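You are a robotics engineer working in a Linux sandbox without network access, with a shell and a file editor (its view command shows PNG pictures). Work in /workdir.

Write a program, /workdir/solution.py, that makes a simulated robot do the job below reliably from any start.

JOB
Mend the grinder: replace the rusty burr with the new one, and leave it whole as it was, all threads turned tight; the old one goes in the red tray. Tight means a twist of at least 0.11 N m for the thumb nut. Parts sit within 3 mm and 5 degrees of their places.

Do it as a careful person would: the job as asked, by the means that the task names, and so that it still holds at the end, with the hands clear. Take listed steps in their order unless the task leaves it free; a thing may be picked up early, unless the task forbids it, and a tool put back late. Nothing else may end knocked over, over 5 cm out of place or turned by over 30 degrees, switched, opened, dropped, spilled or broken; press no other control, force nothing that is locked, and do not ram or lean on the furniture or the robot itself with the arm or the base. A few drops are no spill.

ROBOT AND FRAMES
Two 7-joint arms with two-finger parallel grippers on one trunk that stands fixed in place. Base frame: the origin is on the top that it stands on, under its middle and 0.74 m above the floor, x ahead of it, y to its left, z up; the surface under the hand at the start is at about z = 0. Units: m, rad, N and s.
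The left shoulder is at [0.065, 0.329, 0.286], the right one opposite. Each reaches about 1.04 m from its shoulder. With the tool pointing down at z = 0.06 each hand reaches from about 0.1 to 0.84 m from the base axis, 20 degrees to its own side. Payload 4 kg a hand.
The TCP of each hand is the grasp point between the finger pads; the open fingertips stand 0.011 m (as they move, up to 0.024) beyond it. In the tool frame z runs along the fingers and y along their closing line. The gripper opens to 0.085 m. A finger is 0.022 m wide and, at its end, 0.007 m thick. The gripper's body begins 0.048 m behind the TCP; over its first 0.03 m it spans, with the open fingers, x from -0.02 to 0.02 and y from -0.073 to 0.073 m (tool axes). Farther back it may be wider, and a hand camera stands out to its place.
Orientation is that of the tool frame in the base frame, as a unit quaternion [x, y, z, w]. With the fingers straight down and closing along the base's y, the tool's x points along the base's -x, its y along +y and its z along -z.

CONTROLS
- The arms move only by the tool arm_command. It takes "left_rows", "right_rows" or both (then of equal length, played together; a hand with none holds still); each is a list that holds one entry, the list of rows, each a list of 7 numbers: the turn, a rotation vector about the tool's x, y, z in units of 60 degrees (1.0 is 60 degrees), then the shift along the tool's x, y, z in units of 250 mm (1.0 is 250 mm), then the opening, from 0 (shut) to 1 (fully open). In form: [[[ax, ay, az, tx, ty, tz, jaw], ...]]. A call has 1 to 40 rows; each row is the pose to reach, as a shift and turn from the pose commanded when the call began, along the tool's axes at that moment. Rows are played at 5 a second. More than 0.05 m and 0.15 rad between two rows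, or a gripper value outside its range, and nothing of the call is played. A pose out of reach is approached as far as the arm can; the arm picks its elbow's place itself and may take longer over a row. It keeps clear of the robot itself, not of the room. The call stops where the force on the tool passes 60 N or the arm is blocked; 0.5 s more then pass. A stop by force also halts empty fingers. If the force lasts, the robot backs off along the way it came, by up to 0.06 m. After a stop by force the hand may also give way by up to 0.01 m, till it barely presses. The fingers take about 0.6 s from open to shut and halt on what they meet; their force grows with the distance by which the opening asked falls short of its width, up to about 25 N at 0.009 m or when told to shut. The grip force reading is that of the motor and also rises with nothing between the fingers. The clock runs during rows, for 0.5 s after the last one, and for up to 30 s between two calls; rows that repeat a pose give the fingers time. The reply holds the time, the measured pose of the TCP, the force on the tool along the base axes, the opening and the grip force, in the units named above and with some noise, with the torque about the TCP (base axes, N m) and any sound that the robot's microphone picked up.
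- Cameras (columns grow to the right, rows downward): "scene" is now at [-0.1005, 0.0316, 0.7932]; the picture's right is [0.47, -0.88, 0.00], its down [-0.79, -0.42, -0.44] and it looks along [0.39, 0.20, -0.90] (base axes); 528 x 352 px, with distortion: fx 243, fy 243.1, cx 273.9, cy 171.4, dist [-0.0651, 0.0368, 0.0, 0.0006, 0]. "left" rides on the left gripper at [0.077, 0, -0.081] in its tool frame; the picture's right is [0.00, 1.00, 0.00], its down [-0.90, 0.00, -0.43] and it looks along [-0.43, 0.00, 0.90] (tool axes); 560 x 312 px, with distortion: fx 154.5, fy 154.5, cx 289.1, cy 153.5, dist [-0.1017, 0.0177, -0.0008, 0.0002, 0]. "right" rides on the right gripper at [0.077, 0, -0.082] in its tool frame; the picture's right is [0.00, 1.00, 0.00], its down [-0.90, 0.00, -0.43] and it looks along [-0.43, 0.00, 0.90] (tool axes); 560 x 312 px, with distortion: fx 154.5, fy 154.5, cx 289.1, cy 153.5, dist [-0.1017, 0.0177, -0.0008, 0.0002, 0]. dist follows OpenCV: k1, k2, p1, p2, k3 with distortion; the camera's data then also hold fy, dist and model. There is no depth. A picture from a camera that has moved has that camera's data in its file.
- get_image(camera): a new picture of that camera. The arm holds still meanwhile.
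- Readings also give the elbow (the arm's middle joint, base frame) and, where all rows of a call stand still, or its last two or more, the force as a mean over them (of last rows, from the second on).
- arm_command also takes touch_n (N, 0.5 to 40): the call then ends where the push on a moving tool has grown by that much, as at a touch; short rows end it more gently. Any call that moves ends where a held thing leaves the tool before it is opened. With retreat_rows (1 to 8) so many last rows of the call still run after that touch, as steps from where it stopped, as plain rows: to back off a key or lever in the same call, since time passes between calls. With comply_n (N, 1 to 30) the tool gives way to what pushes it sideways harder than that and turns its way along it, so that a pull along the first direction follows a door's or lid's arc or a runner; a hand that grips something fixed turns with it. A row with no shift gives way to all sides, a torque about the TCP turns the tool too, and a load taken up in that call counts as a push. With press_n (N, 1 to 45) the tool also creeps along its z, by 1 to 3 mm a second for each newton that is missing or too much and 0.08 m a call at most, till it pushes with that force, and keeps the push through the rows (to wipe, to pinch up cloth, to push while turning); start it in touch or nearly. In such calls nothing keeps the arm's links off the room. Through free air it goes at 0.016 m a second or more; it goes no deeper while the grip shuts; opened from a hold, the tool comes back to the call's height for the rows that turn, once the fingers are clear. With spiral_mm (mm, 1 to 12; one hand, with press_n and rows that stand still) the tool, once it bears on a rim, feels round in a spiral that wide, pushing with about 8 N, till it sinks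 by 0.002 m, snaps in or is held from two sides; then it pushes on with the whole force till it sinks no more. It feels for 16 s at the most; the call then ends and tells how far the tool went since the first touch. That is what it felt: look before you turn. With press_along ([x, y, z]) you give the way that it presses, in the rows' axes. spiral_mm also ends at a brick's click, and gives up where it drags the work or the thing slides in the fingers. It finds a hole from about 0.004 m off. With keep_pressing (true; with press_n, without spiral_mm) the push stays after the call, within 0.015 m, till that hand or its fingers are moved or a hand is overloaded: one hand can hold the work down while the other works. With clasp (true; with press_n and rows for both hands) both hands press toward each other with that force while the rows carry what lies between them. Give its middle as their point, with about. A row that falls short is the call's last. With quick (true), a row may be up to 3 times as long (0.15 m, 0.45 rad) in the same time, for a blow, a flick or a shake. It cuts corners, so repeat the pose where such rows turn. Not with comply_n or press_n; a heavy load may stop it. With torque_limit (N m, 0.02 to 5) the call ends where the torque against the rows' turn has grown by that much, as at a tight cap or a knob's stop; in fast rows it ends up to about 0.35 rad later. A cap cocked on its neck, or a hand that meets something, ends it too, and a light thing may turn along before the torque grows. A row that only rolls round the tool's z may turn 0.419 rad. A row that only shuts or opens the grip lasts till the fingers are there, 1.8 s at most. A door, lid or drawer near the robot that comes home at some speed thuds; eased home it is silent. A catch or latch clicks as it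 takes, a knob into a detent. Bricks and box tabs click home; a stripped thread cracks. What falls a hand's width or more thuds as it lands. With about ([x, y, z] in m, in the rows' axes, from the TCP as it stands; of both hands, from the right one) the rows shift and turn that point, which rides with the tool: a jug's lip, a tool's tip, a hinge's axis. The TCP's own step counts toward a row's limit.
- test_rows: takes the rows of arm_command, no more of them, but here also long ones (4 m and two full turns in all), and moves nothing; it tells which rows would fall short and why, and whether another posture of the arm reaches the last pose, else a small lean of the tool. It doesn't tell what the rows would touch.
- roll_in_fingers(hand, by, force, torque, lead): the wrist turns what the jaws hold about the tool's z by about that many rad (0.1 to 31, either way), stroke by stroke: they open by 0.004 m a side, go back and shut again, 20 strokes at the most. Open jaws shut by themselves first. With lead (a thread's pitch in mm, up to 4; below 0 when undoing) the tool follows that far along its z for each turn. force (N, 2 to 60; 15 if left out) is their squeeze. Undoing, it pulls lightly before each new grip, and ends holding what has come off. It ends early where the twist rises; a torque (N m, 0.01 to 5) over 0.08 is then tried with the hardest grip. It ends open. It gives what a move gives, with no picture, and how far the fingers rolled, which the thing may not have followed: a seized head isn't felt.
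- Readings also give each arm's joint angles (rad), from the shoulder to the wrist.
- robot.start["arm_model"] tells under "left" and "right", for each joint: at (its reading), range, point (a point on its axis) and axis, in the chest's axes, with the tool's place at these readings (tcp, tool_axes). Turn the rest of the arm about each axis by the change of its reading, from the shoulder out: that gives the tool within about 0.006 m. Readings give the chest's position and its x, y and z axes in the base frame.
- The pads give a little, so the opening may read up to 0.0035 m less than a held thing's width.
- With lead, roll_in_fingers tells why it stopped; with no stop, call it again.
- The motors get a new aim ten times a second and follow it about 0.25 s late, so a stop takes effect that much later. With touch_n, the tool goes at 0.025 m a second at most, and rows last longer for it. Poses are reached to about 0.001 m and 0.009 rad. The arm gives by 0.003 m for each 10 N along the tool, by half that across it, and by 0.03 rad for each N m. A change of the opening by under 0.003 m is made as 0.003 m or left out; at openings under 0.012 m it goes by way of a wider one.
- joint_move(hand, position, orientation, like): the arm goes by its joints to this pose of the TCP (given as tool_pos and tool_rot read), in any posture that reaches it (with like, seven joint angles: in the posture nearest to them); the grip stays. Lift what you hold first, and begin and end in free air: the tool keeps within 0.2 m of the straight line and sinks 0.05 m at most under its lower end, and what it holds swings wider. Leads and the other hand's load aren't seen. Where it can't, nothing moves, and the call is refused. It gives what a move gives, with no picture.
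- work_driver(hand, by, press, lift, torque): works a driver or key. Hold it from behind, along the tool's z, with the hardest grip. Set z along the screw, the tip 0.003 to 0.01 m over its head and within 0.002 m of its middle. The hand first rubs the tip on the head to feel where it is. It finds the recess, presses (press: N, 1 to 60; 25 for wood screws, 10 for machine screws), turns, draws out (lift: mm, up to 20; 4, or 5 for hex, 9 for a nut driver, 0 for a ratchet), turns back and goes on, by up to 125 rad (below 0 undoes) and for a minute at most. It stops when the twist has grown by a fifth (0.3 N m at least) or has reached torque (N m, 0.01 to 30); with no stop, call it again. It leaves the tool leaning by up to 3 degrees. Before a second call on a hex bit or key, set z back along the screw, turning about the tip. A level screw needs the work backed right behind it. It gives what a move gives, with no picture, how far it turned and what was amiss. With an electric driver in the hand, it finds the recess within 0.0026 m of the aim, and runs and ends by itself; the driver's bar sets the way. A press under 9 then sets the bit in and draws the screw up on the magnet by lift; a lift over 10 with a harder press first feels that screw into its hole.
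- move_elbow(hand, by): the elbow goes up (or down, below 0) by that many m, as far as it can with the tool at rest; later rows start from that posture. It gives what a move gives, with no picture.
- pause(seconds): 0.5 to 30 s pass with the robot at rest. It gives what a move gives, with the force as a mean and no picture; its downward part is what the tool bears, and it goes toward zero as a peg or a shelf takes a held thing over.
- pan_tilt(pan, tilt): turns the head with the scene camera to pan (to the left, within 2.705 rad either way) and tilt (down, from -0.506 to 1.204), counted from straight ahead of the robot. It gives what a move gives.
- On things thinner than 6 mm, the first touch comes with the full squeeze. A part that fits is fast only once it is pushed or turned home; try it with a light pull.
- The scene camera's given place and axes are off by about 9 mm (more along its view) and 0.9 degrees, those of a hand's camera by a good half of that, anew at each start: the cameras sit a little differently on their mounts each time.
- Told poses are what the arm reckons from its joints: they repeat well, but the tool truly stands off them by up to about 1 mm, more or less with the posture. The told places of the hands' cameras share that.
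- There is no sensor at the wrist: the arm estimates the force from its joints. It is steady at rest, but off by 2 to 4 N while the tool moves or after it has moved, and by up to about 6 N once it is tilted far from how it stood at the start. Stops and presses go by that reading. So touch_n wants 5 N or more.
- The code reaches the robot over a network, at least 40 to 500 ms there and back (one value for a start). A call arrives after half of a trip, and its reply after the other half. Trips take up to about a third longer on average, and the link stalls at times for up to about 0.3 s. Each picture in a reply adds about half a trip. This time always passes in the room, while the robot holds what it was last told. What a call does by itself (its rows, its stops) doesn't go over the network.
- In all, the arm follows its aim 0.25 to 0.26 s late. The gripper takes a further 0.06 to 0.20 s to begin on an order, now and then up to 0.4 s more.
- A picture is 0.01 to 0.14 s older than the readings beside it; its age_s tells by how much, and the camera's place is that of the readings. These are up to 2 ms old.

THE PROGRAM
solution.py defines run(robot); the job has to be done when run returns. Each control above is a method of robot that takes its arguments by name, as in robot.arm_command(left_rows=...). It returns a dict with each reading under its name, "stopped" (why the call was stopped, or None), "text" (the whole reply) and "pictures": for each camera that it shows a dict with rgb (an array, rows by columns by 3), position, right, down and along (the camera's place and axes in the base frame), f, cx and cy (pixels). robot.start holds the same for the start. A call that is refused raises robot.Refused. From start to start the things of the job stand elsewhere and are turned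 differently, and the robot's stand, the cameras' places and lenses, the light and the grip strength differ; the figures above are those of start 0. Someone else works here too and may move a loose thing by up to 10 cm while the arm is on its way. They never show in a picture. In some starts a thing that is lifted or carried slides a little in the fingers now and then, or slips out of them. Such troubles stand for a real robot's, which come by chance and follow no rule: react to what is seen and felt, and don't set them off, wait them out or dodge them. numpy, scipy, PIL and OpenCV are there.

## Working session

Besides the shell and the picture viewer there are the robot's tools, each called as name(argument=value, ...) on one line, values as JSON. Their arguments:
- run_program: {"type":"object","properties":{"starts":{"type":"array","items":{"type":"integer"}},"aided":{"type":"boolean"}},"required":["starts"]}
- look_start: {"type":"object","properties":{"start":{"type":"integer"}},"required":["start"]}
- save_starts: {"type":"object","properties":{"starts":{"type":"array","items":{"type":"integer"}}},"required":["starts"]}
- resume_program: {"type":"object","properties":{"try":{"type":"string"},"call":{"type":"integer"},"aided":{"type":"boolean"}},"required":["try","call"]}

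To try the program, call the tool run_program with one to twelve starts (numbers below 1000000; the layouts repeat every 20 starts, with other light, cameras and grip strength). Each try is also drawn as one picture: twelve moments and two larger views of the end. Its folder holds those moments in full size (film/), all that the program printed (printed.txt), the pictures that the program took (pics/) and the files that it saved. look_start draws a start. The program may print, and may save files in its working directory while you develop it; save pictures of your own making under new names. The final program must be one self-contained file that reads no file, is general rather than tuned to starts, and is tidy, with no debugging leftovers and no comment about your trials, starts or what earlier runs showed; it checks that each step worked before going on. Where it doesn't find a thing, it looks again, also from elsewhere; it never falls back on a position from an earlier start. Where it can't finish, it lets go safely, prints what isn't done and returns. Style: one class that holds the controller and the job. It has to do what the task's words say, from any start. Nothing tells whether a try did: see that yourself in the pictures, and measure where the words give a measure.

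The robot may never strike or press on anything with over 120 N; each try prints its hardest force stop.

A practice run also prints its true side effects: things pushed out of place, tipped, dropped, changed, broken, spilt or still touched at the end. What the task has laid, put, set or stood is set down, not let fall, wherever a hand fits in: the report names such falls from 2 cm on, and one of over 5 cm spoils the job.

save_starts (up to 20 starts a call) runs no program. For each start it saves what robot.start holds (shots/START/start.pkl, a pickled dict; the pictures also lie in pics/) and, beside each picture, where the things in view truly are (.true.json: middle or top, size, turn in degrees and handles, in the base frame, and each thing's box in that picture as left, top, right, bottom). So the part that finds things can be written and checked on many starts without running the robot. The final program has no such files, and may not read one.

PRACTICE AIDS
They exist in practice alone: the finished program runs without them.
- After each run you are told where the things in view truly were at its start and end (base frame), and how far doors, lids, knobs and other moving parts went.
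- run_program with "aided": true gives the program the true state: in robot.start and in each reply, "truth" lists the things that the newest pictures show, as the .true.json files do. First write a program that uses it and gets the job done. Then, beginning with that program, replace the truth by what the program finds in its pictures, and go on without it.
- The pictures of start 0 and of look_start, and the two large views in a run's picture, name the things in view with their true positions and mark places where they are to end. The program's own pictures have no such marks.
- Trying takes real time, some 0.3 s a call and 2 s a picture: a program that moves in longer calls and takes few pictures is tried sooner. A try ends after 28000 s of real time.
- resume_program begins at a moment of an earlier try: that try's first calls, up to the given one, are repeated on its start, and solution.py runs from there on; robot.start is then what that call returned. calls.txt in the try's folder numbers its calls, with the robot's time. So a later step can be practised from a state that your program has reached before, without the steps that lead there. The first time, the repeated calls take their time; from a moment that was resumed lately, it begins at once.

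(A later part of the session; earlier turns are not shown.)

View /workdir/runs/019_start2/film.png

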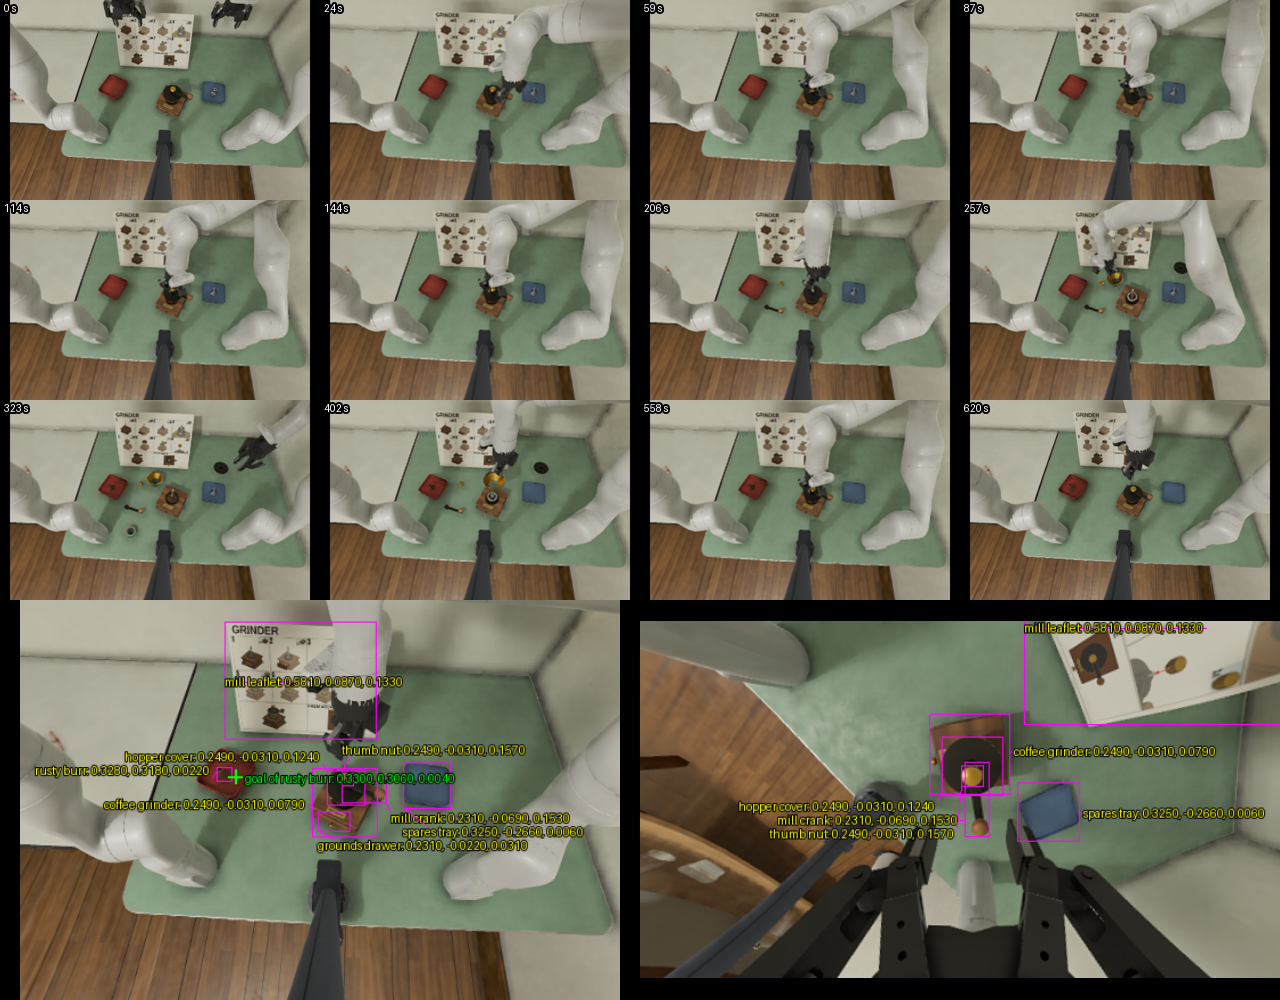

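run_program(starts=[0,4,5,6,7,8,11,13,14,15,16,17], aided=true)

```text
start 0: the program ran to its end; ended at 35 s after 18 calls; force stops 0; side effects: none; picture: runs/020_start0/film.png
truly, at the start (base frame, m): coffee grinder middle [0.252, 0.264, 0.079], turned -124.0 degrees; grounds drawer middle [0.235, 0.276, 0.031], turned -124.0 degrees; new burr middle [0.223, -0.188, 0.022], turned 2.0 degrees; mill hopper middle [0.252, 0.264, 0.097], turned -124.0 degrees; hopper cover middle [0.252, 0.264, 0.125], turned -124.0 degrees; mill crank middle [0.228, 0.229, 0.153], turned -124.0 degrees; thumb nut middle [0.252, 0.264, 0.157], turned -124.0 degrees; scrap tray top [0.259, 0.473, 0.004], turned -109.0 degrees; mill leaflet middle [0.526, 0.274, 0.133], turned -71.0 degrees; red tray middle [0.259, 0.473, 0.013], turned -109.0 degrees; spares tray middle [0.223, -0.188, 0.006], turned -88.0 degrees
truly, at the end (base frame, m): coffee grinder middle [0.252, 0.264, 0.079], turned -124.0 degrees; grounds drawer middle [0.235, 0.276, 0.031], turned -124.0 degrees; new burr middle [0.223, -0.188, 0.022], turned 2.0 degrees; mill hopper middle [0.252, 0.264, 0.097], turned -124.0 degrees; hopper cover middle [0.252, 0.264, 0.125], turned -124.0 degrees; mill crank middle [0.228, 0.229, 0.153], turned -124.0 degrees; thumb nut middle [0.252, 0.264, 0.157], turned -124.0 degrees; scrap tray top [0.259, 0.473, 0.004], turned -109.0 degrees; red tray middle [0.259, 0.473, 0.013], turned -109.0 degrees; mill leaflet middle [0.526, 0.274, 0.133], turned -71.0 degrees
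Stopped: the right hand can't get to [0.19 0.3  0.22]. Not done: find the things; take off the thumb nut; take off the crank; take off the cover; take off the hopper; take off the ring burr; put the rusty burr in the red tray; put in the new burr; put back the ring burr; put back the hopper; put back the cover; put back the crank; screw the thumb nut tight.
  34.6 end; cpu 3 right

start 4: the program ran to its end; ended at 610 s after 290 calls; force stops 0; side effects: none; picture: runs/020_start4/film.png
truly, at the start (base frame, m): coffee grinder middle [0.168, -0.088, 0.079], turned -104.0 degrees; grounds drawer middle [0.148, -0.083, 0.031], turned -104.0 degrees; new burr middle [0.31, -0.364, 0.022], turned 31.0 degrees; mill hopper middle [0.168, -0.088, 0.097], turned -104.0 degrees; hopper cover middle [0.168, -0.088, 0.125], turned -104.0 degrees; mill crank middle [0.158, -0.129, 0.153], turned -104.0 degrees; thumb nut middle [0.168, -0.088, 0.157], turned -104.0 degrees; scrap tray top [0.211, 0.281, 0.004], turned -105.0 degrees; mill leaflet middle [0.614, -0.063, 0.133], turned -106.0 degrees; spares tray middle [0.31, -0.364, 0.006], turned -59.0 degrees
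truly, at the end (base frame, m): coffee grinder middle [0.167, -0.086, 0.079], turned -109.0 degrees; grounds drawer middle [0.147, -0.079, 0.031], turned -109.0 degrees; new burr middle [0.166, -0.085, 0.08], turned 87.0 degrees; mill hopper middle [0.166, -0.085, 0.097], turned -110.0 degrees; hopper cover middle [0.166, -0.085, 0.124], turned -120.0 degrees; mill crank middle [0.153, -0.126, 0.153], turned -109.0 degrees; thumb nut middle [0.167, -0.086, 0.157], turned -27.0 degrees; rusty burr middle [0.206, 0.288, 0.022], turned -141.0 degrees; scrap tray top [0.211, 0.281, 0.004], turned -105.0 degrees; spares tray middle [0.31, -0.364, 0.006], turned -59.0 degrees
 175.1 done thumb nut lay_aside
 195.1 done crank lay_aside
 218.3 done cover lay_aside
 246.7 done hopper lay_aside
 277.7 done ring burr lay_aside
 304.8 done rusty burr scrap
 336.4 done new burr build_in
 363.5 done ring burr build_in
 393.7 done hopper build_in
 420.3 done cover build_in
 457.6 done crank build_in
 607.9 done thumb nut screw_on
The grinder is mended.
 610.2 end; cpu 19 right

start 5: the program ran to its end; ended at 633 s after 305 calls; force stops 0; side effects: none; picture: runs/020_start5/film.png
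truly, at the start (base frame, m): coffee grinder middle [0.216, -0.001, 0.079], turned -63.0 degrees; grounds drawer middle [0.198, -0.01, 0.031], turned -63.0 degrees; new burr middle [0.245, -0.29, 0.022], turned 32.0 degrees; mill hopper middle [0.216, -0.001, 0.097], turned -63.0 degrees; hopper cover middle [0.216, -0.001, 0.125], turned -63.0 degrees; mill crank middle [0.235, -0.039, 0.153], turned -63.0 degrees; thumb nut middle [0.216, -0.001, 0.157], turned -63.0 degrees; scrap tray top [0.281, 0.295, 0.004], turned -66.0 degrees; mill leaflet middle [0.567, -0.054, 0.133], turned -102.0 degrees; spares tray middle [0.245, -0.29, 0.006], turned -58.0 degrees; red tray middle [0.281, 0.295, 0.013], turned -66.0 degrees
truly, at the end (base frame, m): coffee grinder middle [0.217, 0.0, 0.079], turned -63.0 degrees; grounds drawer middle [0.199, -0.009, 0.031], turned -63.0 degrees; mill hopper middle [0.216, 0.0, 0.097], turned -63.0 degrees; hopper cover middle [0.217, 0.0, 0.124], turned -63.0 degrees; mill crank middle [0.235, -0.038, 0.153], turned -65.0 degrees; thumb nut middle [0.217, 0.0, 0.157], turned 80.0 degrees; rusty burr middle [0.287, 0.306, 0.022], turned 143.0 degrees; scrap tray top [0.281, 0.295, 0.004], turned -66.0 degrees; mill leaflet middle [0.567, -0.054, 0.133], turned -102.0 degrees; spares tray middle [0.245, -0.29, 0.006], turned -58.0 degrees; red tray middle [0.281, 0.295, 0.013], turned -66.0 degrees
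 160.0 done thumb nut lay_aside
 183.4 done crank lay_aside
 208.1 done cover lay_aside
 235.1 done hopper lay_aside
 261.9 done ring burr lay_aside
 297.6 done rusty burr scrap
 334.9 done new burr build_in
 367.3 done ring burr build_in
 396.4 done hopper build_in
 424.9 done cover build_in
 453.4 done crank build_in
 631.2 done thumb nut screw_on
The grinder is mended.
 633.4 end; cpu 17 left

start 6: the program ran to its end; ended at 733 s after 327 calls; force stops 0; side effects: none; picture: runs/020_start6/film.png
truly, at the start (base frame, m): coffee grinder middle [0.46, 0.224, 0.079], turned 176.0 degrees; grounds drawer middle [0.462, 0.244, 0.031], turned 176.0 degrees; new burr middle [0.15, 0.093, 0.022], turned -120.0 degrees; mill hopper middle [0.46, 0.224, 0.097], turned 176.0 degrees; hopper cover middle [0.46, 0.224, 0.125], turned 176.0 degrees; mill crank middle [0.418, 0.227, 0.153], turned 176.0 degrees; thumb nut middle [0.46, 0.224, 0.157], turned 176.0 degrees; scrap tray top [0.786, 0.077, 0.004], turned -176.0 degrees; mill leaflet middle [0.412, -0.19, 0.133], turned 160.0 degrees
truly, at the end (base frame, m): coffee grinder middle [0.46, 0.223, 0.079], turned 176.0 degrees; grounds drawer middle [0.462, 0.244, 0.031], turned 176.0 degrees; hopper cover middle [0.461, 0.223, 0.124], turned 178.0 degrees; mill crank middle [0.418, 0.226, 0.153], turned 175.0 degrees; thumb nut middle [0.46, 0.223, 0.157], turned -136.0 degrees; spares tray middle [0.15, 0.093, 0.006], turned 150.0 degrees
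 182.9 done thumb nut lay_aside
 206.0 done crank lay_aside
 233.5 done cover lay_aside
 262.9 done hopper lay_aside
the ring burr has left the fingers; looking for it
 311.7 done ring burr lay_aside
 341.6 done rusty burr scrap
 391.3 done new burr build_in
 426.6 done ring burr build_in
 461.3 done hopper build_in
 495.8 done cover build_in
 529.2 done crank build_in
 729.6 done thumb nut screw_on
The grinder is mended.
 732.5 end; cpu 19 left

start 7: the program ran to its end; ended at 631 s after 299 calls; force stops 0; side effects: none; picture: runs/020_start7/film.png
truly, at the start (base frame, m): coffee grinder middle [0.565, 0.106, 0.079], turned 152.0 degrees; new burr middle [0.199, 0.071, 0.022], turned -86.0 degrees; mill hopper middle [0.565, 0.106, 0.097], turned 152.0 degrees; hopper cover middle [0.565, 0.106, 0.125], turned 152.0 degrees; mill crank middle [0.527, 0.126, 0.153], turned 152.0 degrees; thumb nut middle [0.565, 0.106, 0.157], turned 152.0 degrees; scrap tray top [0.742, 0.108, 0.004], turned 176.0 degrees; mill leaflet middle [0.533, -0.199, 0.133], turned 170.0 degrees; spares tray middle [0.199, 0.071, 0.006], turned -176.0 degrees
truly, at the end (base frame, m): coffee grinder middle [0.564, 0.106, 0.079], turned 152.0 degrees; grounds drawer middle [0.574, 0.124, 0.031], turned 152.0 degrees; mill hopper middle [0.564, 0.105, 0.097], turned 141.0 degrees; hopper cover middle [0.564, 0.106, 0.124], turned 140.0 degrees; mill crank middle [0.527, 0.126, 0.153], turned 151.0 degrees; thumb nut middle [0.564, 0.106, 0.157], turned -128.0 degrees; rusty burr middle [0.745, 0.098, 0.022], turned 124.0 degrees; scrap tray top [0.742, 0.108, 0.004], turned 176.0 degrees; red tray middle [0.742, 0.108, 0.013], turned 176.0 degrees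; mill leaflet middle [0.533, -0.199, 0.133], turned 170.0 degrees
 167.9 done thumb nut lay_aside
 188.1 done crank lay_aside
 211.4 done cover lay_aside
 238.2 done hopper lay_aside
 268.4 done ring burr lay_aside
 295.8 done rusty burr scrap
 328.3 done new burr build_in
 358.2 done ring burr build_in
 385.9 done hopper build_in
 411.0 done cover build_in
 434.9 done crank build_in
 628.5 done thumb nut screw_on
The grinder is mended.
 630.7 end; cpu 17 left

start 8: the program ran to its end; ended at 233 s after 100 calls; force stops 0; side effects: none; picture: runs/020_start8/film.png
truly, at the start (base frame, m): coffee grinder middle [0.373, -0.087, 0.079], turned -144.0 degrees; grounds drawer middle [0.361, -0.07, 0.031], turned -144.0 degrees; new burr middle [0.247, -0.315, 0.022], turned 36.0 degrees; mill hopper middle [0.373, -0.087, 0.097], turned -144.0 degrees; hopper cover middle [0.373, -0.087, 0.125], turned -144.0 degrees; mill crank middle [0.339, -0.112, 0.153], turned -144.0 degrees; thumb nut middle [0.373, -0.087, 0.157], turned -144.0 degrees; scrap tray top [0.344, 0.286, 0.004], turned -112.0 degrees; mill leaflet middle [0.624, 0.019, 0.133], turned -102.0 degrees; spares tray middle [0.247, -0.315, 0.006], turned -54.0 degrees; red tray middle [0.344, 0.286, 0.013], turned -112.0 degrees
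truly, at the end (base frame, m): coffee grinder middle [0.374, -0.087, 0.079], turned -144.0 degrees; grounds drawer middle [0.362, -0.07, 0.031], turned -144.0 degrees; new burr middle [0.247, -0.315, 0.022], turned 36.0 degrees; mill hopper middle [0.374, -0.086, 0.097], turned -144.0 degrees; hopper cover middle [0.374, -0.086, 0.125], turned -144.0 degrees; mill crank middle [0.162, -0.036, 0.017], turned 62.0 degrees; thumb nut middle [0.401, 0.13, 0.01], turned -144.0 degrees; scrap tray top [0.344, 0.286, 0.004], turned -112.0 degrees; red tray middle [0.344, 0.286, 0.013], turned -112.0 degrees
 183.9 done thumb nut lay_aside
the crank has left the fingers; looking for it
Stopped: the crank can't be found standing upright. Not done: take off the crank; take off the cover; take off the hopper; take off the ring burr; put the rusty burr in the red tray; put in the new burr; put back the ring burr; put back the hopper; put back the cover; put back the crank; screw the thumb nut tight.
 232.8 end; cpu 17 left

start 11: the program ran to its end; ended at 544 s after 295 calls; force stops 0; side effects: none; picture: runs/020_start11/film.png
truly, at the start (base frame, m): coffee grinder middle [0.161, -0.037, 0.079], turned -64.0 degrees; grounds drawer middle [0.143, -0.046, 0.031], turned -64.0 degrees; new burr middle [0.259, -0.334, 0.022], turned 4.0 degrees; mill hopper middle [0.161, -0.037, 0.097], turned -64.0 degrees; hopper cover middle [0.161, -0.037, 0.125], turned -64.0 degrees; mill crank middle [0.18, -0.075, 0.153], turned -64.0 degrees; thumb nut middle [0.161, -0.037, 0.157], turned -64.0 degrees; scrap tray top [0.213, 0.236, 0.004], turned -117.0 degrees; mill leaflet middle [0.604, -0.079, 0.133], turned -102.0 degrees; spares tray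 middle [0.259, -0.334, 0.006], turned -86.0 degrees
truly, at the end (base frame, m): coffee grinder middle [0.162, -0.037, 0.079], turned -64.0 degrees; grounds drawer middle [0.144, -0.046, 0.031], turned -64.0 degrees; new burr middle [0.162, -0.037, 0.08], turned -114.0 degrees; mill hopper middle [0.162, -0.037, 0.097], turned -63.0 degrees; hopper cover middle [0.162, -0.037, 0.125], turned -71.0 degrees; mill crank middle [0.36, 0.031, 0.014], turned -158.0 degrees; thumb nut middle [0.36, -0.09, 0.01], turned -82.0 degrees; rusty burr middle [0.21, 0.245, 0.022], turned -82.0 degrees; scrap tray top [0.213, 0.236, 0.004], turned -117.0 degrees; spares tray middle [0.259, -0.334, 0.006], turned -86.0 degrees; mill leaflet middle [0.604, -0.079, 0.133], turned -102.0 degrees
 209.1 done thumb nut lay_aside
 229.9 done crank lay_aside
 252.7 done cover lay_aside
 279.2 done hopper lay_aside
 306.8 done ring burr lay_aside
 333.5 done rusty burr scrap
 409.4 done new burr build_in
 453.2 done ring burr build_in
 480.2 done hopper build_in
 506.3 done cover build_in
the crank has left the fingers; looking for it
Stopped: the crank can't be found standing upright. Not done: put back the crank; screw the thumb nut tight.
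 544.1 end; cpu 28 right

start 13: the program ran to its end; ended at 241 s after 107 calls; force stops 0; side effects: none; picture: runs/020_start13/film.png
truly, at the start (base frame, m): coffee grinder middle [0.252, -0.04, 0.079], turned -57.0 degrees; grounds drawer middle [0.235, -0.051, 0.031], turned -57.0 degrees; new burr middle [0.279, -0.286, 0.022], turned 23.0 degrees; mill hopper middle [0.252, -0.04, 0.097], turned -57.0 degrees; hopper cover middle [0.252, -0.04, 0.125], turned -57.0 degrees; mill crank middle [0.275, -0.076, 0.153], turned -57.0 degrees; thumb nut middle [0.252, -0.04, 0.157], turned -57.0 degrees; scrap tray top [0.289, 0.302, 0.004], turned -110.0 degrees; mill leaflet middle [0.5, 0.185, 0.133], turned -94.0 degrees; spares tray middle [0.279, -0.286, 0.006], turned -67.0 degrees; red tray middle [0.289, 0.302, 0.013], turned -110.0 degrees
truly, at the end (base frame, m): coffee grinder middle [0.25, -0.039, 0.079], turned -57.0 degrees; grounds drawer middle [0.233, -0.05, 0.031], turned -57.0 degrees; new burr middle [0.279, -0.286, 0.022], turned 23.0 degrees; mill hopper middle [0.251, -0.039, 0.097], turned -57.0 degrees; hopper cover middle [0.251, -0.039, 0.125], turned -57.0 degrees; mill crank middle [0.075, -0.192, 0.017], turned -165.0 degrees; thumb nut middle [0.401, -0.19, 0.01], turned -139.0 degrees; scrap tray top [0.289, 0.302, 0.004], turned -110.0 degrees; spares tray middle [0.279, -0.286, 0.006], turned -67.0 degrees
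 167.9 done thumb nut lay_aside
Stopped: there is no room for the crank. Not done: take off the crank; take off the cover; take off the hopper; take off the ring burr; put the rusty burr in the red tray; put in the new burr; put back the ring burr; put back the hopper; put back the cover; put back the crank; screw the thumb nut tight.
 241.1 end; cpu 11 left

start 14: the program ran to its end; ended at 719 s after 478 calls; force stops 0; side effects: none; picture: runs/020_start14/film.png
truly, at the start (base frame, m): coffee grinder middle [0.088, 0.143, 0.079], turned -101.0 degrees; grounds drawer middle [0.068, 0.147, 0.031], turned -101.0 degrees; new burr middle [0.276, -0.219, 0.022], turned 10.0 degrees; mill hopper middle [0.088, 0.143, 0.097], turned -101.0 degrees; hopper cover middle [0.088, 0.143, 0.125], turned -101.0 degrees; mill crank middle [0.079, 0.101, 0.153], turned -101.0 degrees; thumb nut middle [0.088, 0.143, 0.157], turned -101.0 degrees; scrap tray top [0.308, 0.339, 0.004], turned -123.0 degrees; mill leaflet middle [0.537, -0.002, 0.133], turned -73.0 degrees; red tray middle [0.308, 0.339, 0.013], turned -123.0 degrees
truly, at the end (base frame, m): coffee grinder middle [0.089, 0.144, 0.079], turned -103.0 degrees; grounds drawer middle [0.07, 0.148, 0.031], turned -103.0 degrees; new burr middle [0.205, 0.093, 0.018], turned 151.0 degrees; ring burr middle [0.199, 0.451, 0.012], turned -145.0 degrees; mill hopper middle [0.341, -0.411, 0.023], turned -172.0 degrees; hopper cover middle [0.44, -0.269, 0.012], turned 53.0 degrees; mill crank middle [0.539, -0.469, 0.017], turned -39.0 degrees; thumb nut middle [0.28, 0.069, 0.01], turned -146.0 degrees; rusty burr middle [0.308, 0.351, 0.022], turned -143.0 degrees; scrap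 tray top [0.308, 0.339, 0.004], turned -123.0 degrees; mill leaflet middle [0.537, -0.002, 0.133], turned -73.0 degrees; red tray middle [0.308, 0.339, 0.013], turned -123.0 degrees; spares tray middle [0.276, -0.219, 0.006], turned -80.0 degrees
 413.3 done thumb nut lay_aside
 461.9 done crank lay_aside
 495.1 done cover lay_aside
 528.0 done hopper lay_aside
 558.4 done ring burr lay_aside
 586.8 done rusty burr scrap
the new burr has left the fingers; looking for it
the new burr has left the fingers; looking for it
Stopped: the right hand can't get to [0.13 0.11 0.24]. Not done: put in the new burr; put back the ring burr; put back the hopper; put back the cover; put back the crank; screw the thumb nut tight.
 718.5 end; cpu 18 right

start 15: the program ran to its end; ended at 625 s after 291 calls; force stops 0; side effects: none; picture: runs/020_start15/film.png
truly, at the start (base frame, m): coffee grinder middle [0.192, -0.001, 0.079], turned -138.0 degrees; grounds drawer middle [0.178, 0.014, 0.031], turned -138.0 degrees; new burr middle [0.24, -0.407, 0.022], turned 0.0 degrees; mill hopper middle [0.192, -0.001, 0.097], turned -138.0 degrees; hopper cover middle [0.192, -0.001, 0.125], turned -138.0 degrees; mill crank middle [0.16, -0.03, 0.153], turned -138.0 degrees; thumb nut middle [0.192, -0.001, 0.157], turned -138.0 degrees; scrap tray top [0.231, 0.245, 0.004], turned -119.0 degrees; mill leaflet middle [0.47, -0.219, 0.133], turned -98.0 degrees
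truly, at the end (base frame, m): coffee grinder middle [0.191, -0.001, 0.079], turned -137.0 degrees; grounds drawer middle [0.177, 0.014, 0.031], turned -137.0 degrees; new burr middle [0.191, -0.001, 0.08], turned -114.0 degrees; hopper cover middle [0.191, -0.001, 0.124], turned -150.0 degrees; mill crank middle [0.16, -0.029, 0.153], turned -138.0 degrees; thumb nut middle [0.191, -0.001, 0.157], turned -46.0 degrees; rusty burr middle [0.223, 0.252, 0.022], turned -110.0 degrees; scrap tray top [0.231, 0.245, 0.004], turned -119.0 degrees; red tray middle [0.231, 0.245, 0.013], turned -119.0 degrees; mill leaflet middle [0.47, -0.219, 0.133], turned -98.0 degrees
 167.9 done thumb nut lay_aside
 191.0 done crank lay_aside
 217.6 done cover lay_aside
 246.6 done hopper lay_aside
 274.3 done ring burr lay_aside
 302.2 done rusty burr scrap
 354.3 done new burr build_in
 386.5 done ring burr build_in
 416.3 done hopper build_in
 446.5 done cover build_in
 475.9 done crank build_in
 622.3 done thumb nut screw_on
The grinder is mended.
 625.0 end; cpu 18 right

start 16: the program ran to its end; ended at 201 s after 109 calls; force stops 0; side effects: none; picture: runs/020_start16/film.png
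truly, at the start (base frame, m): coffee grinder middle [0.266, 0.324, 0.079], turned -143.0 degrees; grounds drawer middle [0.254, 0.341, 0.031], turned -143.0 degrees; new burr middle [0.292, 0.023, 0.022], turned -17.0 degrees; mill hopper middle [0.266, 0.324, 0.097], turned -143.0 degrees; hopper cover middle [0.266, 0.324, 0.125], turned -143.0 degrees; mill crank middle [0.232, 0.299, 0.153], turned -143.0 degrees; thumb nut middle [0.266, 0.324, 0.157], turned -143.0 degrees; scrap tray top [0.195, 0.587, 0.004], turned -114.0 degrees; spares tray middle [0.292, 0.023, 0.006], turned -107.0 degrees; mill leaflet middle [0.575, 0.207, 0.133], turned -93.0 degrees
truly, at the end (base frame, m): coffee grinder middle [0.266, 0.325, 0.079], turned -143.0 degrees; new burr middle [0.292, 0.023, 0.022], turned -17.0 degrees; mill hopper middle [0.266, 0.325, 0.097], turned -143.0 degrees; hopper cover middle [0.266, 0.325, 0.125], turned -143.0 degrees; mill crank middle [0.487, 0.606, 0.014], turned -103.0 degrees; thumb nut middle [0.4, 0.51, 0.01], turned -176.0 degrees; scrap tray top [0.195, 0.587, 0.004], turned -114.0 degrees; red tray middle [0.195, 0.587, 0.013], turned -114.0 degrees
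 159.3 done thumb nut lay_aside
Stopped: the left hand can't get to [0.49 0.64 0.16]. Not done: take off the crank; take off the cover; take off the hopper; take off the ring burr; put the rusty burr in the red tray; put in the new burr; put back the ring burr; put back the hopper; put back the cover; put back the crank; screw the thumb nut tight.
 200.8 end; cpu 8 left

start 17: the program ran to its end; ended at 717 s after 285 calls; force stops 0; side effects: none; picture: runs/020_start17/film.png
truly, at the start (base frame, m): coffee grinder middle [0.48, 0.006, 0.079], turned -32.0 degrees; grounds drawer middle [0.469, -0.012, 0.031], turned -32.0 degrees; new burr middle [0.692, -0.103, 0.022], turned 103.0 degrees; mill hopper middle [0.48, 0.006, 0.097], turned -32.0 degrees; hopper cover middle [0.48, 0.006, 0.125], turned -32.0 degrees; mill crank middle [0.516, -0.017, 0.153], turned -32.0 degrees; thumb nut middle [0.48, 0.006, 0.157], turned -32.0 degrees; scrap tray top [0.143, -0.116, 0.004], turned -16.0 degrees; mill leaflet middle [0.523, 0.264, 0.133], turned 0.0 degrees
truly, at the end (base frame, m): coffee grinder middle [0.476, 0.006, 0.079], turned -31.0 degrees; grounds drawer middle [0.465, -0.011, 0.031], turned -31.0 degrees; mill hopper middle [0.475, 0.005, 0.097], turned -34.0 degrees; hopper cover middle [0.476, 0.006, 0.124], turned -22.0 degrees; mill crank middle [0.512, -0.016, 0.153], turned -32.0 degrees; thumb nut middle [0.476, 0.006, 0.157], turned 30.0 degrees; rusty burr middle [0.135, -0.121, 0.022], turned -168.0 degrees; scrap tray top [0.143, -0.116, 0.004], turned -16.0 degrees; mill leaflet middle [0.523, 0.264, 0.133], turned 0.0 degrees; spares tray middle [0.692, -0.103, 0.006], turned 13.0 degrees
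 198.6 done thumb nut lay_aside
 224.1 done crank lay_aside
 252.4 done cover lay_aside
 283.4 done hopper lay_aside
 321.3 done ring burr lay_aside
 358.4 done rusty burr scrap
 396.9 done new burr build_in
 440.4 done ring burr build_in
 473.1 done hopper build_in
 505.4 done cover build_in
 540.4 done crank build_in
 713.2 done thumb nut screw_on
The grinder is mended.
 716.5 end; cpu 19 left
```

```bash
cd /workdir; echo ==0; tail -32 runs/020_start0/log.txt | cut -c1-330; echo ==16; grep -n "" runs/020_start16/log.txt | tail -32 | cut -c1-330
```

```text
==0
   0.0   < search ([0.288 0.472 0.   ], 0.6224)
   0.0   < search ([ 0.232 -0.192  0.   ], 1.0011)
   0.0   < choose_hand {'left': np.float64(21.029031278478676), 'right': np.float64(8.073997799251726)}
   0.0     @ [0.3727 0.0501 0.2911 6.2852 0.    ] NO F [0. 0. 0.] gap 0.0852 j3 0.05   
   0.0 > stow (left) 
   5.1 > calibrate () 
   5.1 > swing_to ([0.2289 0.1905 0.327  4.4078 0.    ]) 
   6.3     @ [0.3724 0.0501 0.3503 6.2852 0.    ] ok F [ 0.6  0.2 -1.4] gap 0.0852 j3 0.04   
  13.7     @ [0.2287 0.1907 0.3504 4.4078 0.    ] ok F [0.4 0.1 1.6] gap 0.0852 j3 -0.01   
  13.7   look right here [0.2287 0.1907 0.3504 4.4078 0.    ] joints [ 1.25  0.59 -0.01  0.9   0.01  1.65  0.01]
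  13.7   < search ([0.258 0.266 0.   ], 0.8662)
  17.9     @ [0.3339 0.2517 0.2145 6.0997 0.    ] ok F [-1.2 -0.1  1.2] gap 0.0852 j3 -0.35   
  17.9   look right here [0.3339 0.2517 0.2145 6.0997 0.    ] joints [ 1.02  0.93 -0.35  0.73  0.27  1.52  1.72]
  17.9   < search ([ 0.249  0.266 -0.576], 0.9904)
  17.9   < measure ([ 0.2487  0.2656 -0.5953], [-0.], 1.0000)
  22.1     @ [0.2275 0.1954 0.2153 4.2997 0.    ] ok F [2.1 1.1 0.4] gap 0.0852 j3 0.04   
  22.1   look right here [0.2275 0.1954 0.2153 4.2997 0.    ] joints [ 1.28  0.64  0.04  1.25 -0.02  1.25 -0.08]
  22.1   < search ([ 0.2535  0.2675 -0.5953], 1.0039)
  22.1   < measure ([ 0.2536  0.2674 -0.5955], [-0.], 1.0000)
  26.5     @ [0.1908 0.2915 0.215  2.8143 0.0039] NO F [-0.5  0.9  0.9] gap 0.0852 j3 0.35 goal [0.1884 0.2989 0.215  2.6997 0.    ]  right hand out of reach, approached as far as the arm can: row 14 (row 14: the arm would meet the other arm; short by 0.008 m and 0.122 rad) | right joints allow a turn about the tool's z of: [0.0
  27.5     @ [0.1908 0.2915 0.215  2.8162 0.002 ] NO F [-0.4  1.   1.1] gap 0.0852 j3 0.35 goal [0.1908 0.2915 0.215  2.8143 0.0039]  right hand out of reach, approached as far as the arm can: row 1
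  28.6     @ [0.1907 0.2915 0.2149 2.8162 0.002 ] NO F [-0.3  1.   1.1] gap 0.0852 j3 0.35 goal [0.1884 0.2989 0.215  2.6997 0.    ]  right hand out of reach, approached as far as the arm can: row 2 (row 2: the arm would meet the other arm; short by 0.008 m and 0.122 rad) | right joints allow a turn about the tool's z of: [0.0, 
  29.6     @ [0.1907 0.2915 0.2149 2.8162 0.002 ] NO F [-0.3  0.9  1. ] gap 0.0852 j3 0.35 goal [0.1907 0.2915 0.2149 2.8162 0.002 ]  right hand out of reach, approached as far as the arm can: row 1
  29.6 > swing_to ([0.1884 0.2989 0.215  2.6997 0.    ]) 
  30.5     @ [0.1907 0.2915 0.2158 2.8162 0.002 ] NO F [-0.4  1.2  0.8] gap 0.0852 j3 0.35 goal [0.1907 0.2915 0.35   2.8162 0.002 ]  right hand out of reach, approached as far as the arm can: row 1 (row 1: the arm would meet the other arm; short by 0.032 m and 0.0 rad) | right joints allow a turn about the tool's z of: [0.0, 0.
  30.5     @ [0.1907 0.2915 0.2158 2.8162 0.002 ] NO F [-0.4  1.2  0.8] gap 0.0852 j3 0.35 goal [0.1884 0.2989 0.35   2.6997 0.    ]  right hand out of reach, approached as far as the arm can: row 1 (row 1: the arm would meet the other arm; short by 0.032 m and 0.0 rad) | right joints allow a turn about the tool's z of: [0.0, 0.
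  31.8     @ [0.1906 0.2915 0.2158 2.8162 0.002 ] NO F [-0.4  1.3  0.9] gap 0.0852 j3 0.35 goal [0.1884 0.2989 0.215  2.6997 0.    ]  right hand out of reach, approached as far as the arm can: row 2 (row 2: the arm would meet the other arm; short by 0.008 m and 0.122 rad) | right joints allow a turn about the tool's z of: [0.0, 
  32.8     @ [0.1906 0.2915 0.2158 2.8162 0.002 ] NO F [-0.4  1.4  0.7] gap 0.0852 j3 0.35 goal [0.1906 0.2915 0.2158 2.8162 0.002 ]  right hand out of reach, approached as far as the arm can: row 1
  32.8 > withdraw () 
  33.7     @ [0.1907 0.2915 0.2158 2.8162 0.002 ] ok F [-0.4  1.4  0.9] gap 0.0852 j3 0.35   
  34.6     @ [0.1905 0.2913 0.2171 2.8162 0.002 ] NO F [-0.9  1.2  0.6] gap 0.0852 j3 0.35 goal [0.1907 0.2915 0.3    2.8162 0.002 ]  right hand out of reach, approached as far as the arm can: row 1 (row 1: the arm would meet the other arm; short by 0.027 m and 0.0 rad) | right joints allow a turn about the tool's z of: [0.0, 0.
  34.6 end; cpu 3 right
==16
167: 174.1 > set_down (crank, [0.4122 0.6378 3.8539], 0.0000, 3.8539) 
168: 175.5     @ [ 0.3691  0.5988  0.1556  3.8521 -0.0005] NO F [ 0.4 -0.1  0.4] gap 0.0230 j3 -1.52 goal [0.4118 0.6375 0.066  3.8539 0.    ]  left hand out of reach, approached as far as the arm can: row 1 (row 1: joint 1 at its end (1 is at the shoulder); short by 0.02 m and 0.0 rad) | left joints allow a turn about the tool'
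169: 176.3     @ [0.3719 0.5993 0.1485 3.8521 0.0002] NO F [ 0.  -0.4  1.1] gap 0.0230 j3 -1.51 goal [0.4118 0.6375 0.018  3.8539 0.    ]  left hand out of reach, approached as far as the arm can: row 1 (row 1: joint 1 at its end (1 is at the shoulder); short by 0.03 m and 0.0 rad) | left joints allow a turn about the tool's z o
170: 177.1     @ [0.3736 0.6003 0.1456 3.8521 0.0077] NO F [-0.6  0.1  0.2] gap 0.0230 j3 -1.51 goal [0.4118 0.6375 0.018  3.8539 0.    ]  left hand out of reach, approached as far as the arm can: row 1 (row 1: joint 1 at its end (1 is at the shoulder); short by 0.033 m and 0.0 rad) | left joints allow a turn about the tool's z 
171: 177.1   < lower 0.1276
172: 177.8     @ [0.3747 0.6008 0.1458 3.8521 0.0077] NO F [-0.7 -0.5  0.7] gap 0.0230 j3 -1.52 goal [0.4118 0.6375 0.101  3.8539 0.    ]  left hand out of reach, approached as far as the arm can: row 1 (row 1: joint 1 at its end (1 is at the shoulder); short by 0.033 m and 0.0 rad) | left joints allow a turn about the tool's z 
173: 177.8   < free_spot ([0.5616 0.6585 3.3436], 3.3436)
174: 179.3     @ [0.4011 0.6089 0.2162 3.7339 0.0048] NO F [0.  0.4 1.2] gap 0.0230 j3 -1.55 goal [0.4862 0.6431 0.156  3.3436 0.    ]  left hand out of reach, approached as far as the arm can: row 3 (row 3: joint 1 at its end (1 is at the shoulder); short by 0.003 m and 0.017 rad) | left joints allow a turn about the tool's z o
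175: 180.2     @ [0.4006 0.6087 0.2157 3.7345 0.0048] NO F [-0.1  1.1  0.3] gap 0.0230 j3 -1.57 goal [0.4011 0.6089 0.2162 3.7339 0.0048]  left hand out of reach, approached as far as the arm can: row 1
176: 181.2     @ [0.4054 0.6094 0.2164 3.7136 0.0124] NO F [0.3 0.5 1. ] gap 0.0230 j3 -1.55 goal [0.4862 0.6431 0.156  3.3436 0.    ]  left hand out of reach, approached as far as the arm can: row 2 (row 2: joint 1 at its end (1 is at the shoulder); short by 0.018 m and 0.07 rad) | left joints allow a turn about the tool's z of
177: 182.1     @ [0.4057 0.6089 0.2169 3.7131 0.0143] NO F [ 1.  -0.5 -0.6] gap 0.0230 j3 -1.57 goal [0.4054 0.6094 0.2164 3.7136 0.0124]  left hand out of reach, approached as far as the arm can: row 1
178: 182.1 > swing_to ([0.4862 0.6431 0.156  3.3436 0.    ]) 
179: 183.4     @ [0.4057 0.6084 0.2976 3.7117 0.0207] NO F [ 0.2  0.4 -0.7] gap 0.0230 j3 -1.58 goal [0.4057 0.6089 0.35   3.7131 0.0143]  left hand out of reach, approached as far as the arm can: row 3 (row 3: joint 1 at its end (1 is at the shoulder); short by 0.019 m and 0.0 rad) | left joints allow a turn about the tool's z 
180: 183.4     @ [0.4057 0.6084 0.2976 3.7117 0.0207] NO F [ 0.2  0.4 -0.7] gap 0.0230 j3 -1.58 goal [0.4862 0.6431 0.35   3.3436 0.    ]  left hand out of reach, approached as far as the arm can: row 3 (row 3: joint 1 at its end (1 is at the shoulder); short by 0.019 m and 0.0 rad) | left joints allow a turn about the tool's z 
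181: 184.4     @ [0.4073 0.6076 0.2972 3.7029 0.019 ] NO F [ 0.5 -0.2 -1.2] gap 0.0230 j3 -1.58 goal [0.4862 0.6431 0.156  3.3436 0.    ]  left hand out of reach, approached as far as the arm can: row 2 (row 2: joint 1 at its end (1 is at the shoulder); short by 0.027 m and 0.052 rad) | left joints allow a turn about the tool's 
182: 185.2     @ [0.4072 0.6076 0.2973 3.7029 0.019 ] NO F [ 0.5 -0.4 -1.2] gap 0.0230 j3 -1.58 goal [0.4073 0.6076 0.2972 3.7029 0.019 ]  left hand out of reach, approached as far as the arm can: row 1
183: 185.2 > withdraw () 
184: 185.2 > lay_aside (crank) 
185: 185.2   < free_spot ([0.5616 0.6585 3.3436], 3.3436)
186: 186.4     @ [0.4133 0.6093 0.2902 3.6781 0.0291] NO F [-0.1  0.2  1.2] gap 0.0230 j3 -1.57 goal [0.4862 0.6431 0.156  3.3436 0.    ]  left hand out of reach, approached as far as the arm can: row 2 (row 2: joint 1 at its end (1 is at the shoulder); short by 0.019 m and 0.035 rad) | left joints allow a turn about the tool's 
187: 187.2     @ [0.4132 0.6092 0.2904 3.6781 0.0291] NO F [-0.1  0.2  1.2] gap 0.0230 j3 -1.57 goal [0.4133 0.6093 0.2902 3.6781 0.0291]  left hand out of reach, approached as far as the arm can: row 1
188: 188.2     @ [0.4198 0.6103 0.2839 3.651  0.0306] NO F [0.4 0.8 1.1] gap 0.0230 j3 -1.52 goal [0.4862 0.6431 0.156  3.3436 0.    ]  left hand out of reach, approached as far as the arm can: row 2 (row 2: joint 1 at its end (1 is at the shoulder); short by 0.018 m and 0.035 rad) | left joints allow a turn about the tool's z o
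189: 189.1     @ [0.4195 0.6104 0.284  3.6511 0.0311] NO F [ 0.6  1.  -0.5] gap 0.0230 j3 -1.55 goal [0.4198 0.6103 0.2839 3.651  0.0306]  left hand out of reach, approached as far as the arm can: row 1
190: 189.1 > swing_to ([0.4862 0.6431 0.156  3.3436 0.    ]) 
191: 189.8     @ [0.4209 0.6104 0.2952 3.6428 0.033 ] NO F [ 0.6  0.8 -0.5] gap 0.0230 j3 -1.54 goal [0.4195 0.6104 0.35   3.6511 0.0311]  left hand out of reach, approached as far as the arm can: row 1 (row 1: joint 1 at its end (1 is at the shoulder); short by 0.021 m and 0.017 rad) | left joints allow a turn about the tool's 
192: 189.8     @ [0.4209 0.6104 0.2952 3.6428 0.033 ] NO F [ 0.6  0.8 -0.5] gap 0.0230 j3 -1.54 goal [0.4862 0.6431 0.35   3.3436 0.    ]  left hand out of reach, approached as far as the arm can: row 1 (row 1: joint 1 at its end (1 is at the shoulder); short by 0.021 m and 0.017 rad) | left joints allow a turn about the tool's 
193: 190.9     @ [0.4213 0.6093 0.2943 3.6452 0.0379] NO F [-0.2  0.3  0.1] gap 0.0230 j3 -1.50 goal [0.4862 0.6431 0.156  3.3436 0.    ]  left hand out of reach, approached as far as the arm can: row 2 (row 2: joint 1 at its end (1 is at the shoulder); short by 0.025 m and 0.052 rad) | left joints allow a turn about the tool's 
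194: 191.9     @ [0.4216 0.6095 0.2948 3.6452 0.0379] NO F [ 1.2  1.2 -0.4] gap 0.0230 j3 -1.56 goal [0.4213 0.6093 0.2943 3.6452 0.0379]  left hand out of reach, approached as far as the arm can: row 1
195: 198.4     @ [0.4217 0.6081 0.1456 3.6428 0.0403] NO F [0.4 0.9 0.6] gap 0.0230 j3 -1.55 goal [0.4216 0.6095 0.016  3.6452 0.0379]  left hand out of reach, approached as far as the arm can: row 4 (row 4: joint 1 at its end (1 is at the shoulder); short by 0.01 m and 0.0 rad) | left joints allow a turn about the tool's z of: 
196: 199.3     @ [0.4218 0.608  0.1454 3.6428 0.0403] ok F [0.3 0.8 1.3] gap 0.0352 j3 -1.55   
197: 200.8     @ [0.4216 0.6078 0.3006 3.6428 0.0403] ok F [ 1.4  0.  -0.4] gap 0.0352 j3 -1.40   
198: 200.8 end; cpu 8 left
```

```bash
cd /workdir; echo ==8; awk '$1>183' runs/020_start8/log.txt | cut -c1-250; echo ==13; awk '$1>185' runs/020_start13/log.txt | cut -c1-220 | head -50
```

```text
==8
 183.9     @ [0.4004 0.1297 0.1028 2.5949 0.0019] ok F [ 0.  -0.6 -0.3] gap 0.0377 j3 0.60   
 183.9 done thumb nut lay_aside
 183.9 > shift (crank, lay_aside) 
 183.9 > grasp (crank) 
 183.9 > locate_mill (crank) 
 187.4     @ [ 0.3112 -0.1309  0.2148  3.7683  0.    ] ok F [0.5 1.1 0.5] gap 0.0408 j3 0.91   
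 189.3     @ [ 0.3115 -0.1305  0.2152  3.7699  0.0044] NO F [-0.1 -0.6  0.3] gap 0.0408 j3 0.48 goal [ 0.3112 -0.1309  0.2148  3.7683  0.    ]  left hand out of reach, approached as far as the arm can: row 1
 189.3   look left here [ 0.3115 -0.1305  0.2152  3.7699  0.0044] joints [ 1.35  0.61  0.48  1.37 -0.28  1.24 -1.48]
 189.3   < search ([ 0.3754 -0.0854  3.7683], 1.0077)
 189.3   < measure ([ 0.374  -0.0851  3.7691], [0.0005], 1.0000)
 189.3   MILL [ 0.374  -0.0851  3.7691] err mm [0.  1.9] deg -0.0
 191.4     @ [ 0.3743 -0.0847  0.2163  3.7691  0.    ] ok F [-1.7 -1.1  0. ] gap 0.0408 j3 0.47   
 193.8     @ [ 0.3737 -0.0859  0.1759  3.7691  0.    ] ok F [-0.6 -0.3  1.7] gap 0.0408 j3 0.46   
 193.8   < lower -0.0011
 195.3     @ [ 0.374  -0.0854  0.1623  3.7691  0.    ] ok F [-1.1 -0.3  1.3] gap 0.0408 j3 0.45   
 195.3   < lower 0.0003
 196.7     @ [ 0.3742 -0.0851  0.1628  3.7691  0.    ] ok F [-0.7 -0.6  1. ] gap 0.0233 j3 0.45   
 196.7 > pull_off (crank) 
 198.4     @ [ 0.3741 -0.0848  0.1897  3.7691  0.    ] ok F [-0.8 -0.6 -2.7] gap 0.0233 j3 0.46   
 198.4 > lay_aside (crank) 
 198.4   < free_spot ([ 0.1607 -0.0479  1.1002], 1.1002)
 204.1 > recover (crank) 
 205.6     @ [0.1955 0.0202 0.1712 1.1028 0.001 ] ok F [-0.7 -1.3  0.6] gap 0.0401 j3 -0.12   
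 206.9     @ [0.1953 0.0207 0.2168 1.1028 0.001 ] ok F [-1.3 -0.4 -0.8] gap 0.0401 j3 -0.13   
 206.9 > grasp (crank) 
 206.9 > locate_part (crank) 
 209.3     @ [0.2499 0.1271 0.0997 1.1028 0.    ] ok F [-0.6 -1.7  1.8] gap 0.0401 j3 -0.02   
 209.3   look left here [0.2499 0.1271 0.0997 1.1028 0.    ] joints [ 0.79  0.31 -0.02  2.34  0.01  0.49  1.21]
 209.3   < search ([0.3322 0.1686 1.2075], 0.6604)
 209.3   < measure ([0.3317 0.1657 1.2489], [ 0.0004 -0.0001  0.0001], 0.2467)
 212.6     @ [0.2498 0.1261 0.1516 1.1028 0.    ] ok F [ 0.1 -1.   1.3] gap 0.0401 j3 0.01   
 212.6   look left here [0.2498 0.1261 0.1516 1.1028 0.    ] joints [ 0.82  0.18  0.01  2.26 -0.    0.71  1.23]
 212.6   < search ([0.3427 0.1821 1.2599], 0.6728)
 212.6   < measure ([0.3379 0.1829 1.2478], [ 0.0004 -0.0005  0.0001], 0.2667)
 215.8     @ [0.2497 0.1273 0.2011 1.1028 0.    ] ok F [-0.9 -1.   1.6] gap 0.0401 j3 -0.00   
 215.8   look left here [0.2497 0.1273 0.2011 1.1028 0.    ] joints [ 0.81  0.07 -0.    2.17 -0.    0.9   1.23]
 215.8   < search ([0.2407 0.2646 0.7886], 0.7309)
 215.8   < measure ([0.242  0.261  0.7876], [ 0.0005 -0.0003  0.0002], 0.4000)
 219.0     @ [0.2494 0.1261 0.2511 1.1028 0.    ] ok F [-0.9 -0.2 -1.7] gap 0.0401 j3 -0.01   
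 219.0   look left here [0.2494 0.1261 0.2511 1.1028 0.    ] joints [ 0.81 -0.   -0.01  2.06 -0.    1.08  1.23]
 219.0   < search ([0.0277 0.0231 2.7783], 0.7474)
 219.0   < measure ([0.0301 0.0267 2.7814], [ 0.0001 -0.     -0.    ], 0.1867)
 222.7     @ [0.2492 0.1267 0.3012 1.1028 0.    ] ok F [-0.7 -0.4 -0.1] gap 0.0401 j3 -0.01   
 222.7   look left here [0.2492 0.1267 0.3012 1.1028 0.    ] joints [ 0.8  -0.06 -0.01  1.93 -0.    1.26  1.23]
 222.7   < search ([0.0172 0.0351 2.9877], 0.8190)
 222.7   < measure ([0.0251 0.0342 2.9742], [0.0003 0.0004 0.0003], 0.3600)
 227.0     @ [0.2495 0.1274 0.3506 1.1028 0.    ] ok F [ 0.  -1.   0.4] gap 0.0401 j3 -0.01   
 227.0   look left here [0.2495 0.1274 0.3506 1.1028 0.    ] joints [ 0.79 -0.08 -0.01  1.8  -0.    1.42  1.23]
 227.0   < search ([ 0.1432 -0.0714  1.1028], 0.8769)
 227.0   < measure ([ 0.1414 -0.0727  1.0807], [-0.0009 -0.0003 -0.0004], 0.9867)
 227.0 > withdraw () 
 231.8     @ [0.2496 0.1273 0.3505 1.1028 0.    ] ok F [ 0.  -1.   0.5] gap 0.0521 j3 -0.01   
 232.8     @ [0.2496 0.1273 0.3505 1.1028 0.    ] ok F [ 0.1 -1.1  0.5] gap 0.0521 j3 -0.01   
 232.8 end; cpu 17 left
==13
 188.9     @ [ 0.2336 -0.2262  0.1568 -0.3181  0.    ] ok F [ 0.   1.5 -1.1] gap 0.0233 j3 0.11   
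 188.9   look left here [ 0.2336 -0.2262  0.1568 -0.3181  0.    ] joints [ 1.32  0.77  0.11  1.21 -0.09  1.17  2.26]
 188.9   INHAND crank ahead -2.1 aside 0.2 foot -12.8 tilt 8 gap 0.0233 yawerr 0.2
 188.9   < free_spot ([ 0.3158  0.1723 -1.471 ], 1.6706)
 194.2     @ [0.3096 0.2488 0.1555 1.6706 0.    ] ok F [ 0.2  1.2 -0.3] gap 0.0233 j3 0.78   
 194.2   look left here [0.3096 0.2488 0.1555 1.6706 0.    ] joints [ 1.    0.16  0.78  2.31 -0.16  0.72  1.36]
 194.2   INHAND crank ahead -2.2 aside 0.1 foot -13.5 tilt 8 gap 0.0233 yawerr 0.3
 194.2   < free_spot ([0.3458 0.4479 1.7069], 4.8485)
 200.1     @ [0.3511 0.3566 0.2164 4.4671 0.    ] ok F [-0.2  0.4  0.4] gap 0.0233 j3 1.06   
 201.7     @ [0.3559 0.3722 0.1561 4.8485 0.    ] ok F [0.1 0.6 0.8] gap 0.0233 j3 1.06   
 202.9     @ [0.3557 0.3716 0.1556 4.844  0.    ] NO F [0.1 0.2 0.3] gap 0.0233 j3 0.89 goal [0.3559 0.3722 0.1561 4.8485 0.    ]  left hand out of reach, approached as far as the arm can: row 1
 202.9   look left here [0.3557 0.3716 0.1556 4.844  0.    ] joints [ 0.58  0.26  0.89  2.22 -0.29  0.78 -1.21]
 202.9   INHAND crank ahead -2.0 aside 0.2 foot -12.6 tilt 8 gap 0.0233 yawerr 0.5
 202.9   < free_spot ([ 0.5788 -0.0795 -0.2507], 2.8909)
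 209.3     @ [ 0.5054 -0.0604  0.1559  2.8909  0.    ] ok F [ 0.3  0.9 -0.9] gap 0.0233 j3 0.36   
 209.3   look left here [ 0.5054 -0.0604  0.1559  2.8909  0.    ] joints [ 0.89  0.8   0.36  1.17 -0.28  1.22 -0.28]
 209.3   INHAND crank ahead -3.0 aside -0.8 foot -12.9 tilt 8 gap 0.0233 yawerr 0.4
 209.3 > withdraw () 
 209.3 > lay_aside (crank) 
 209.3   < free_spot ([ 0.4553 -0.2154 -0.9499], 2.1916)
 212.5     @ [ 0.4103 -0.1529  0.1571  2.1916  0.    ] ok F [ 0.1  0.3 -1.4] gap 0.0233 j3 0.18   
 212.5   look left here [ 0.4103 -0.1529  0.1571  2.1916  0.    ] joints [ 1.02  0.8   0.18  1.13 -0.14  1.22  0.1 ]
 212.5   INHAND crank ahead -2.1 aside -0.7 foot -13.1 tilt 8 gap 0.0233 yawerr 0.4
 212.5   < free_spot ([ 0.2419  0.137  -2.977 ], 0.1646)
 218.9     @ [0.3179 0.1502 0.1554 0.1646 0.    ] ok F [0.1 1.7 0.2] gap 0.0233 j3 -0.07   
 218.9   look left here [0.3179 0.1502 0.1554 0.1646 0.    ] joints [ 0.55  0.24 -0.07  2.15  0.03  0.75  2.34]
 218.9   INHAND crank ahead -2.7 aside 0.3 foot -13.4 tilt 9 gap 0.0233 yawerr 0.6
 218.9   < free_spot ([ 0.0986 -0.1678 -3.5737], -0.4321)
 223.4     @ [ 0.1681 -0.2009  0.1557 -0.4321  0.    ] ok F [0.1 0.4 0.6] gap 0.0233 j3 -0.27   
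 223.4   look left here [ 0.1681 -0.2009  0.1557 -0.4321  0.    ] joints [ 1.22  0.7  -0.26  1.38  0.19  1.09  2.06]
 223.4   INHAND crank ahead -2.4 aside -0.0 foot -12.7 tilt 9 gap 0.0233 yawerr 0.8
 223.4   < free_spot ([ 0.1616  0.0987 -2.9363], 0.2053)
 227.4     @ [0.2368 0.1152 0.1561 0.2053 0.    ] ok F [ 1.3  0.9 -0.6] gap 0.0233 j3 -0.12   
 227.4   look left here [0.2368 0.1152 0.1561 0.2053 0.    ] joints [ 0.77  0.17 -0.12  2.24  0.03  0.73  2.02]
 227.4   INHAND crank ahead -1.9 aside -0.1 foot -13.1 tilt 8 gap 0.0233 yawerr 0.2
 227.4   < free_spot ([ 0.0411 -0.1991 -2.8829], 0.2587)
 231.4     @ [ 0.1159 -0.1805  0.1553  0.2587  0.    ] ok F [ 1.  -0.1 -0.1] gap 0.0233 j3 -0.20   
 231.4   look left here [ 0.1159 -0.1805  0.1553  0.2587  0.    ] joints [ 1.34  0.63 -0.2   1.49  0.14  1.03  1.31]
 231.4   INHAND crank ahead -1.6 aside -0.1 foot -13.3 tilt 8 gap 0.0233 yawerr 1.2
 238.0     @ [ 0.1166 -0.1801  0.0244  0.2629  0.0022] NO F [0.5 0.2 2.9] gap 0.0233 j3 -0.16 goal [ 0.1159 -0.1805  0.016   0.2587  0.    ] stopped in row 4 (left hand): the force on the tool changed by as much as was a
 239.0     @ [ 0.1166 -0.1801  0.0243  0.2629  0.0022] ok F [ 0.4 -0.4  2. ] gap 0.0352 j3 -0.16   
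 241.1     @ [ 0.1154 -0.1802  0.3006  0.2629  0.0022] ok F [ 1.1  0.4 -0.7] gap 0.0352 j3 -0.23   
 241.1 end; cpu 11 left
```

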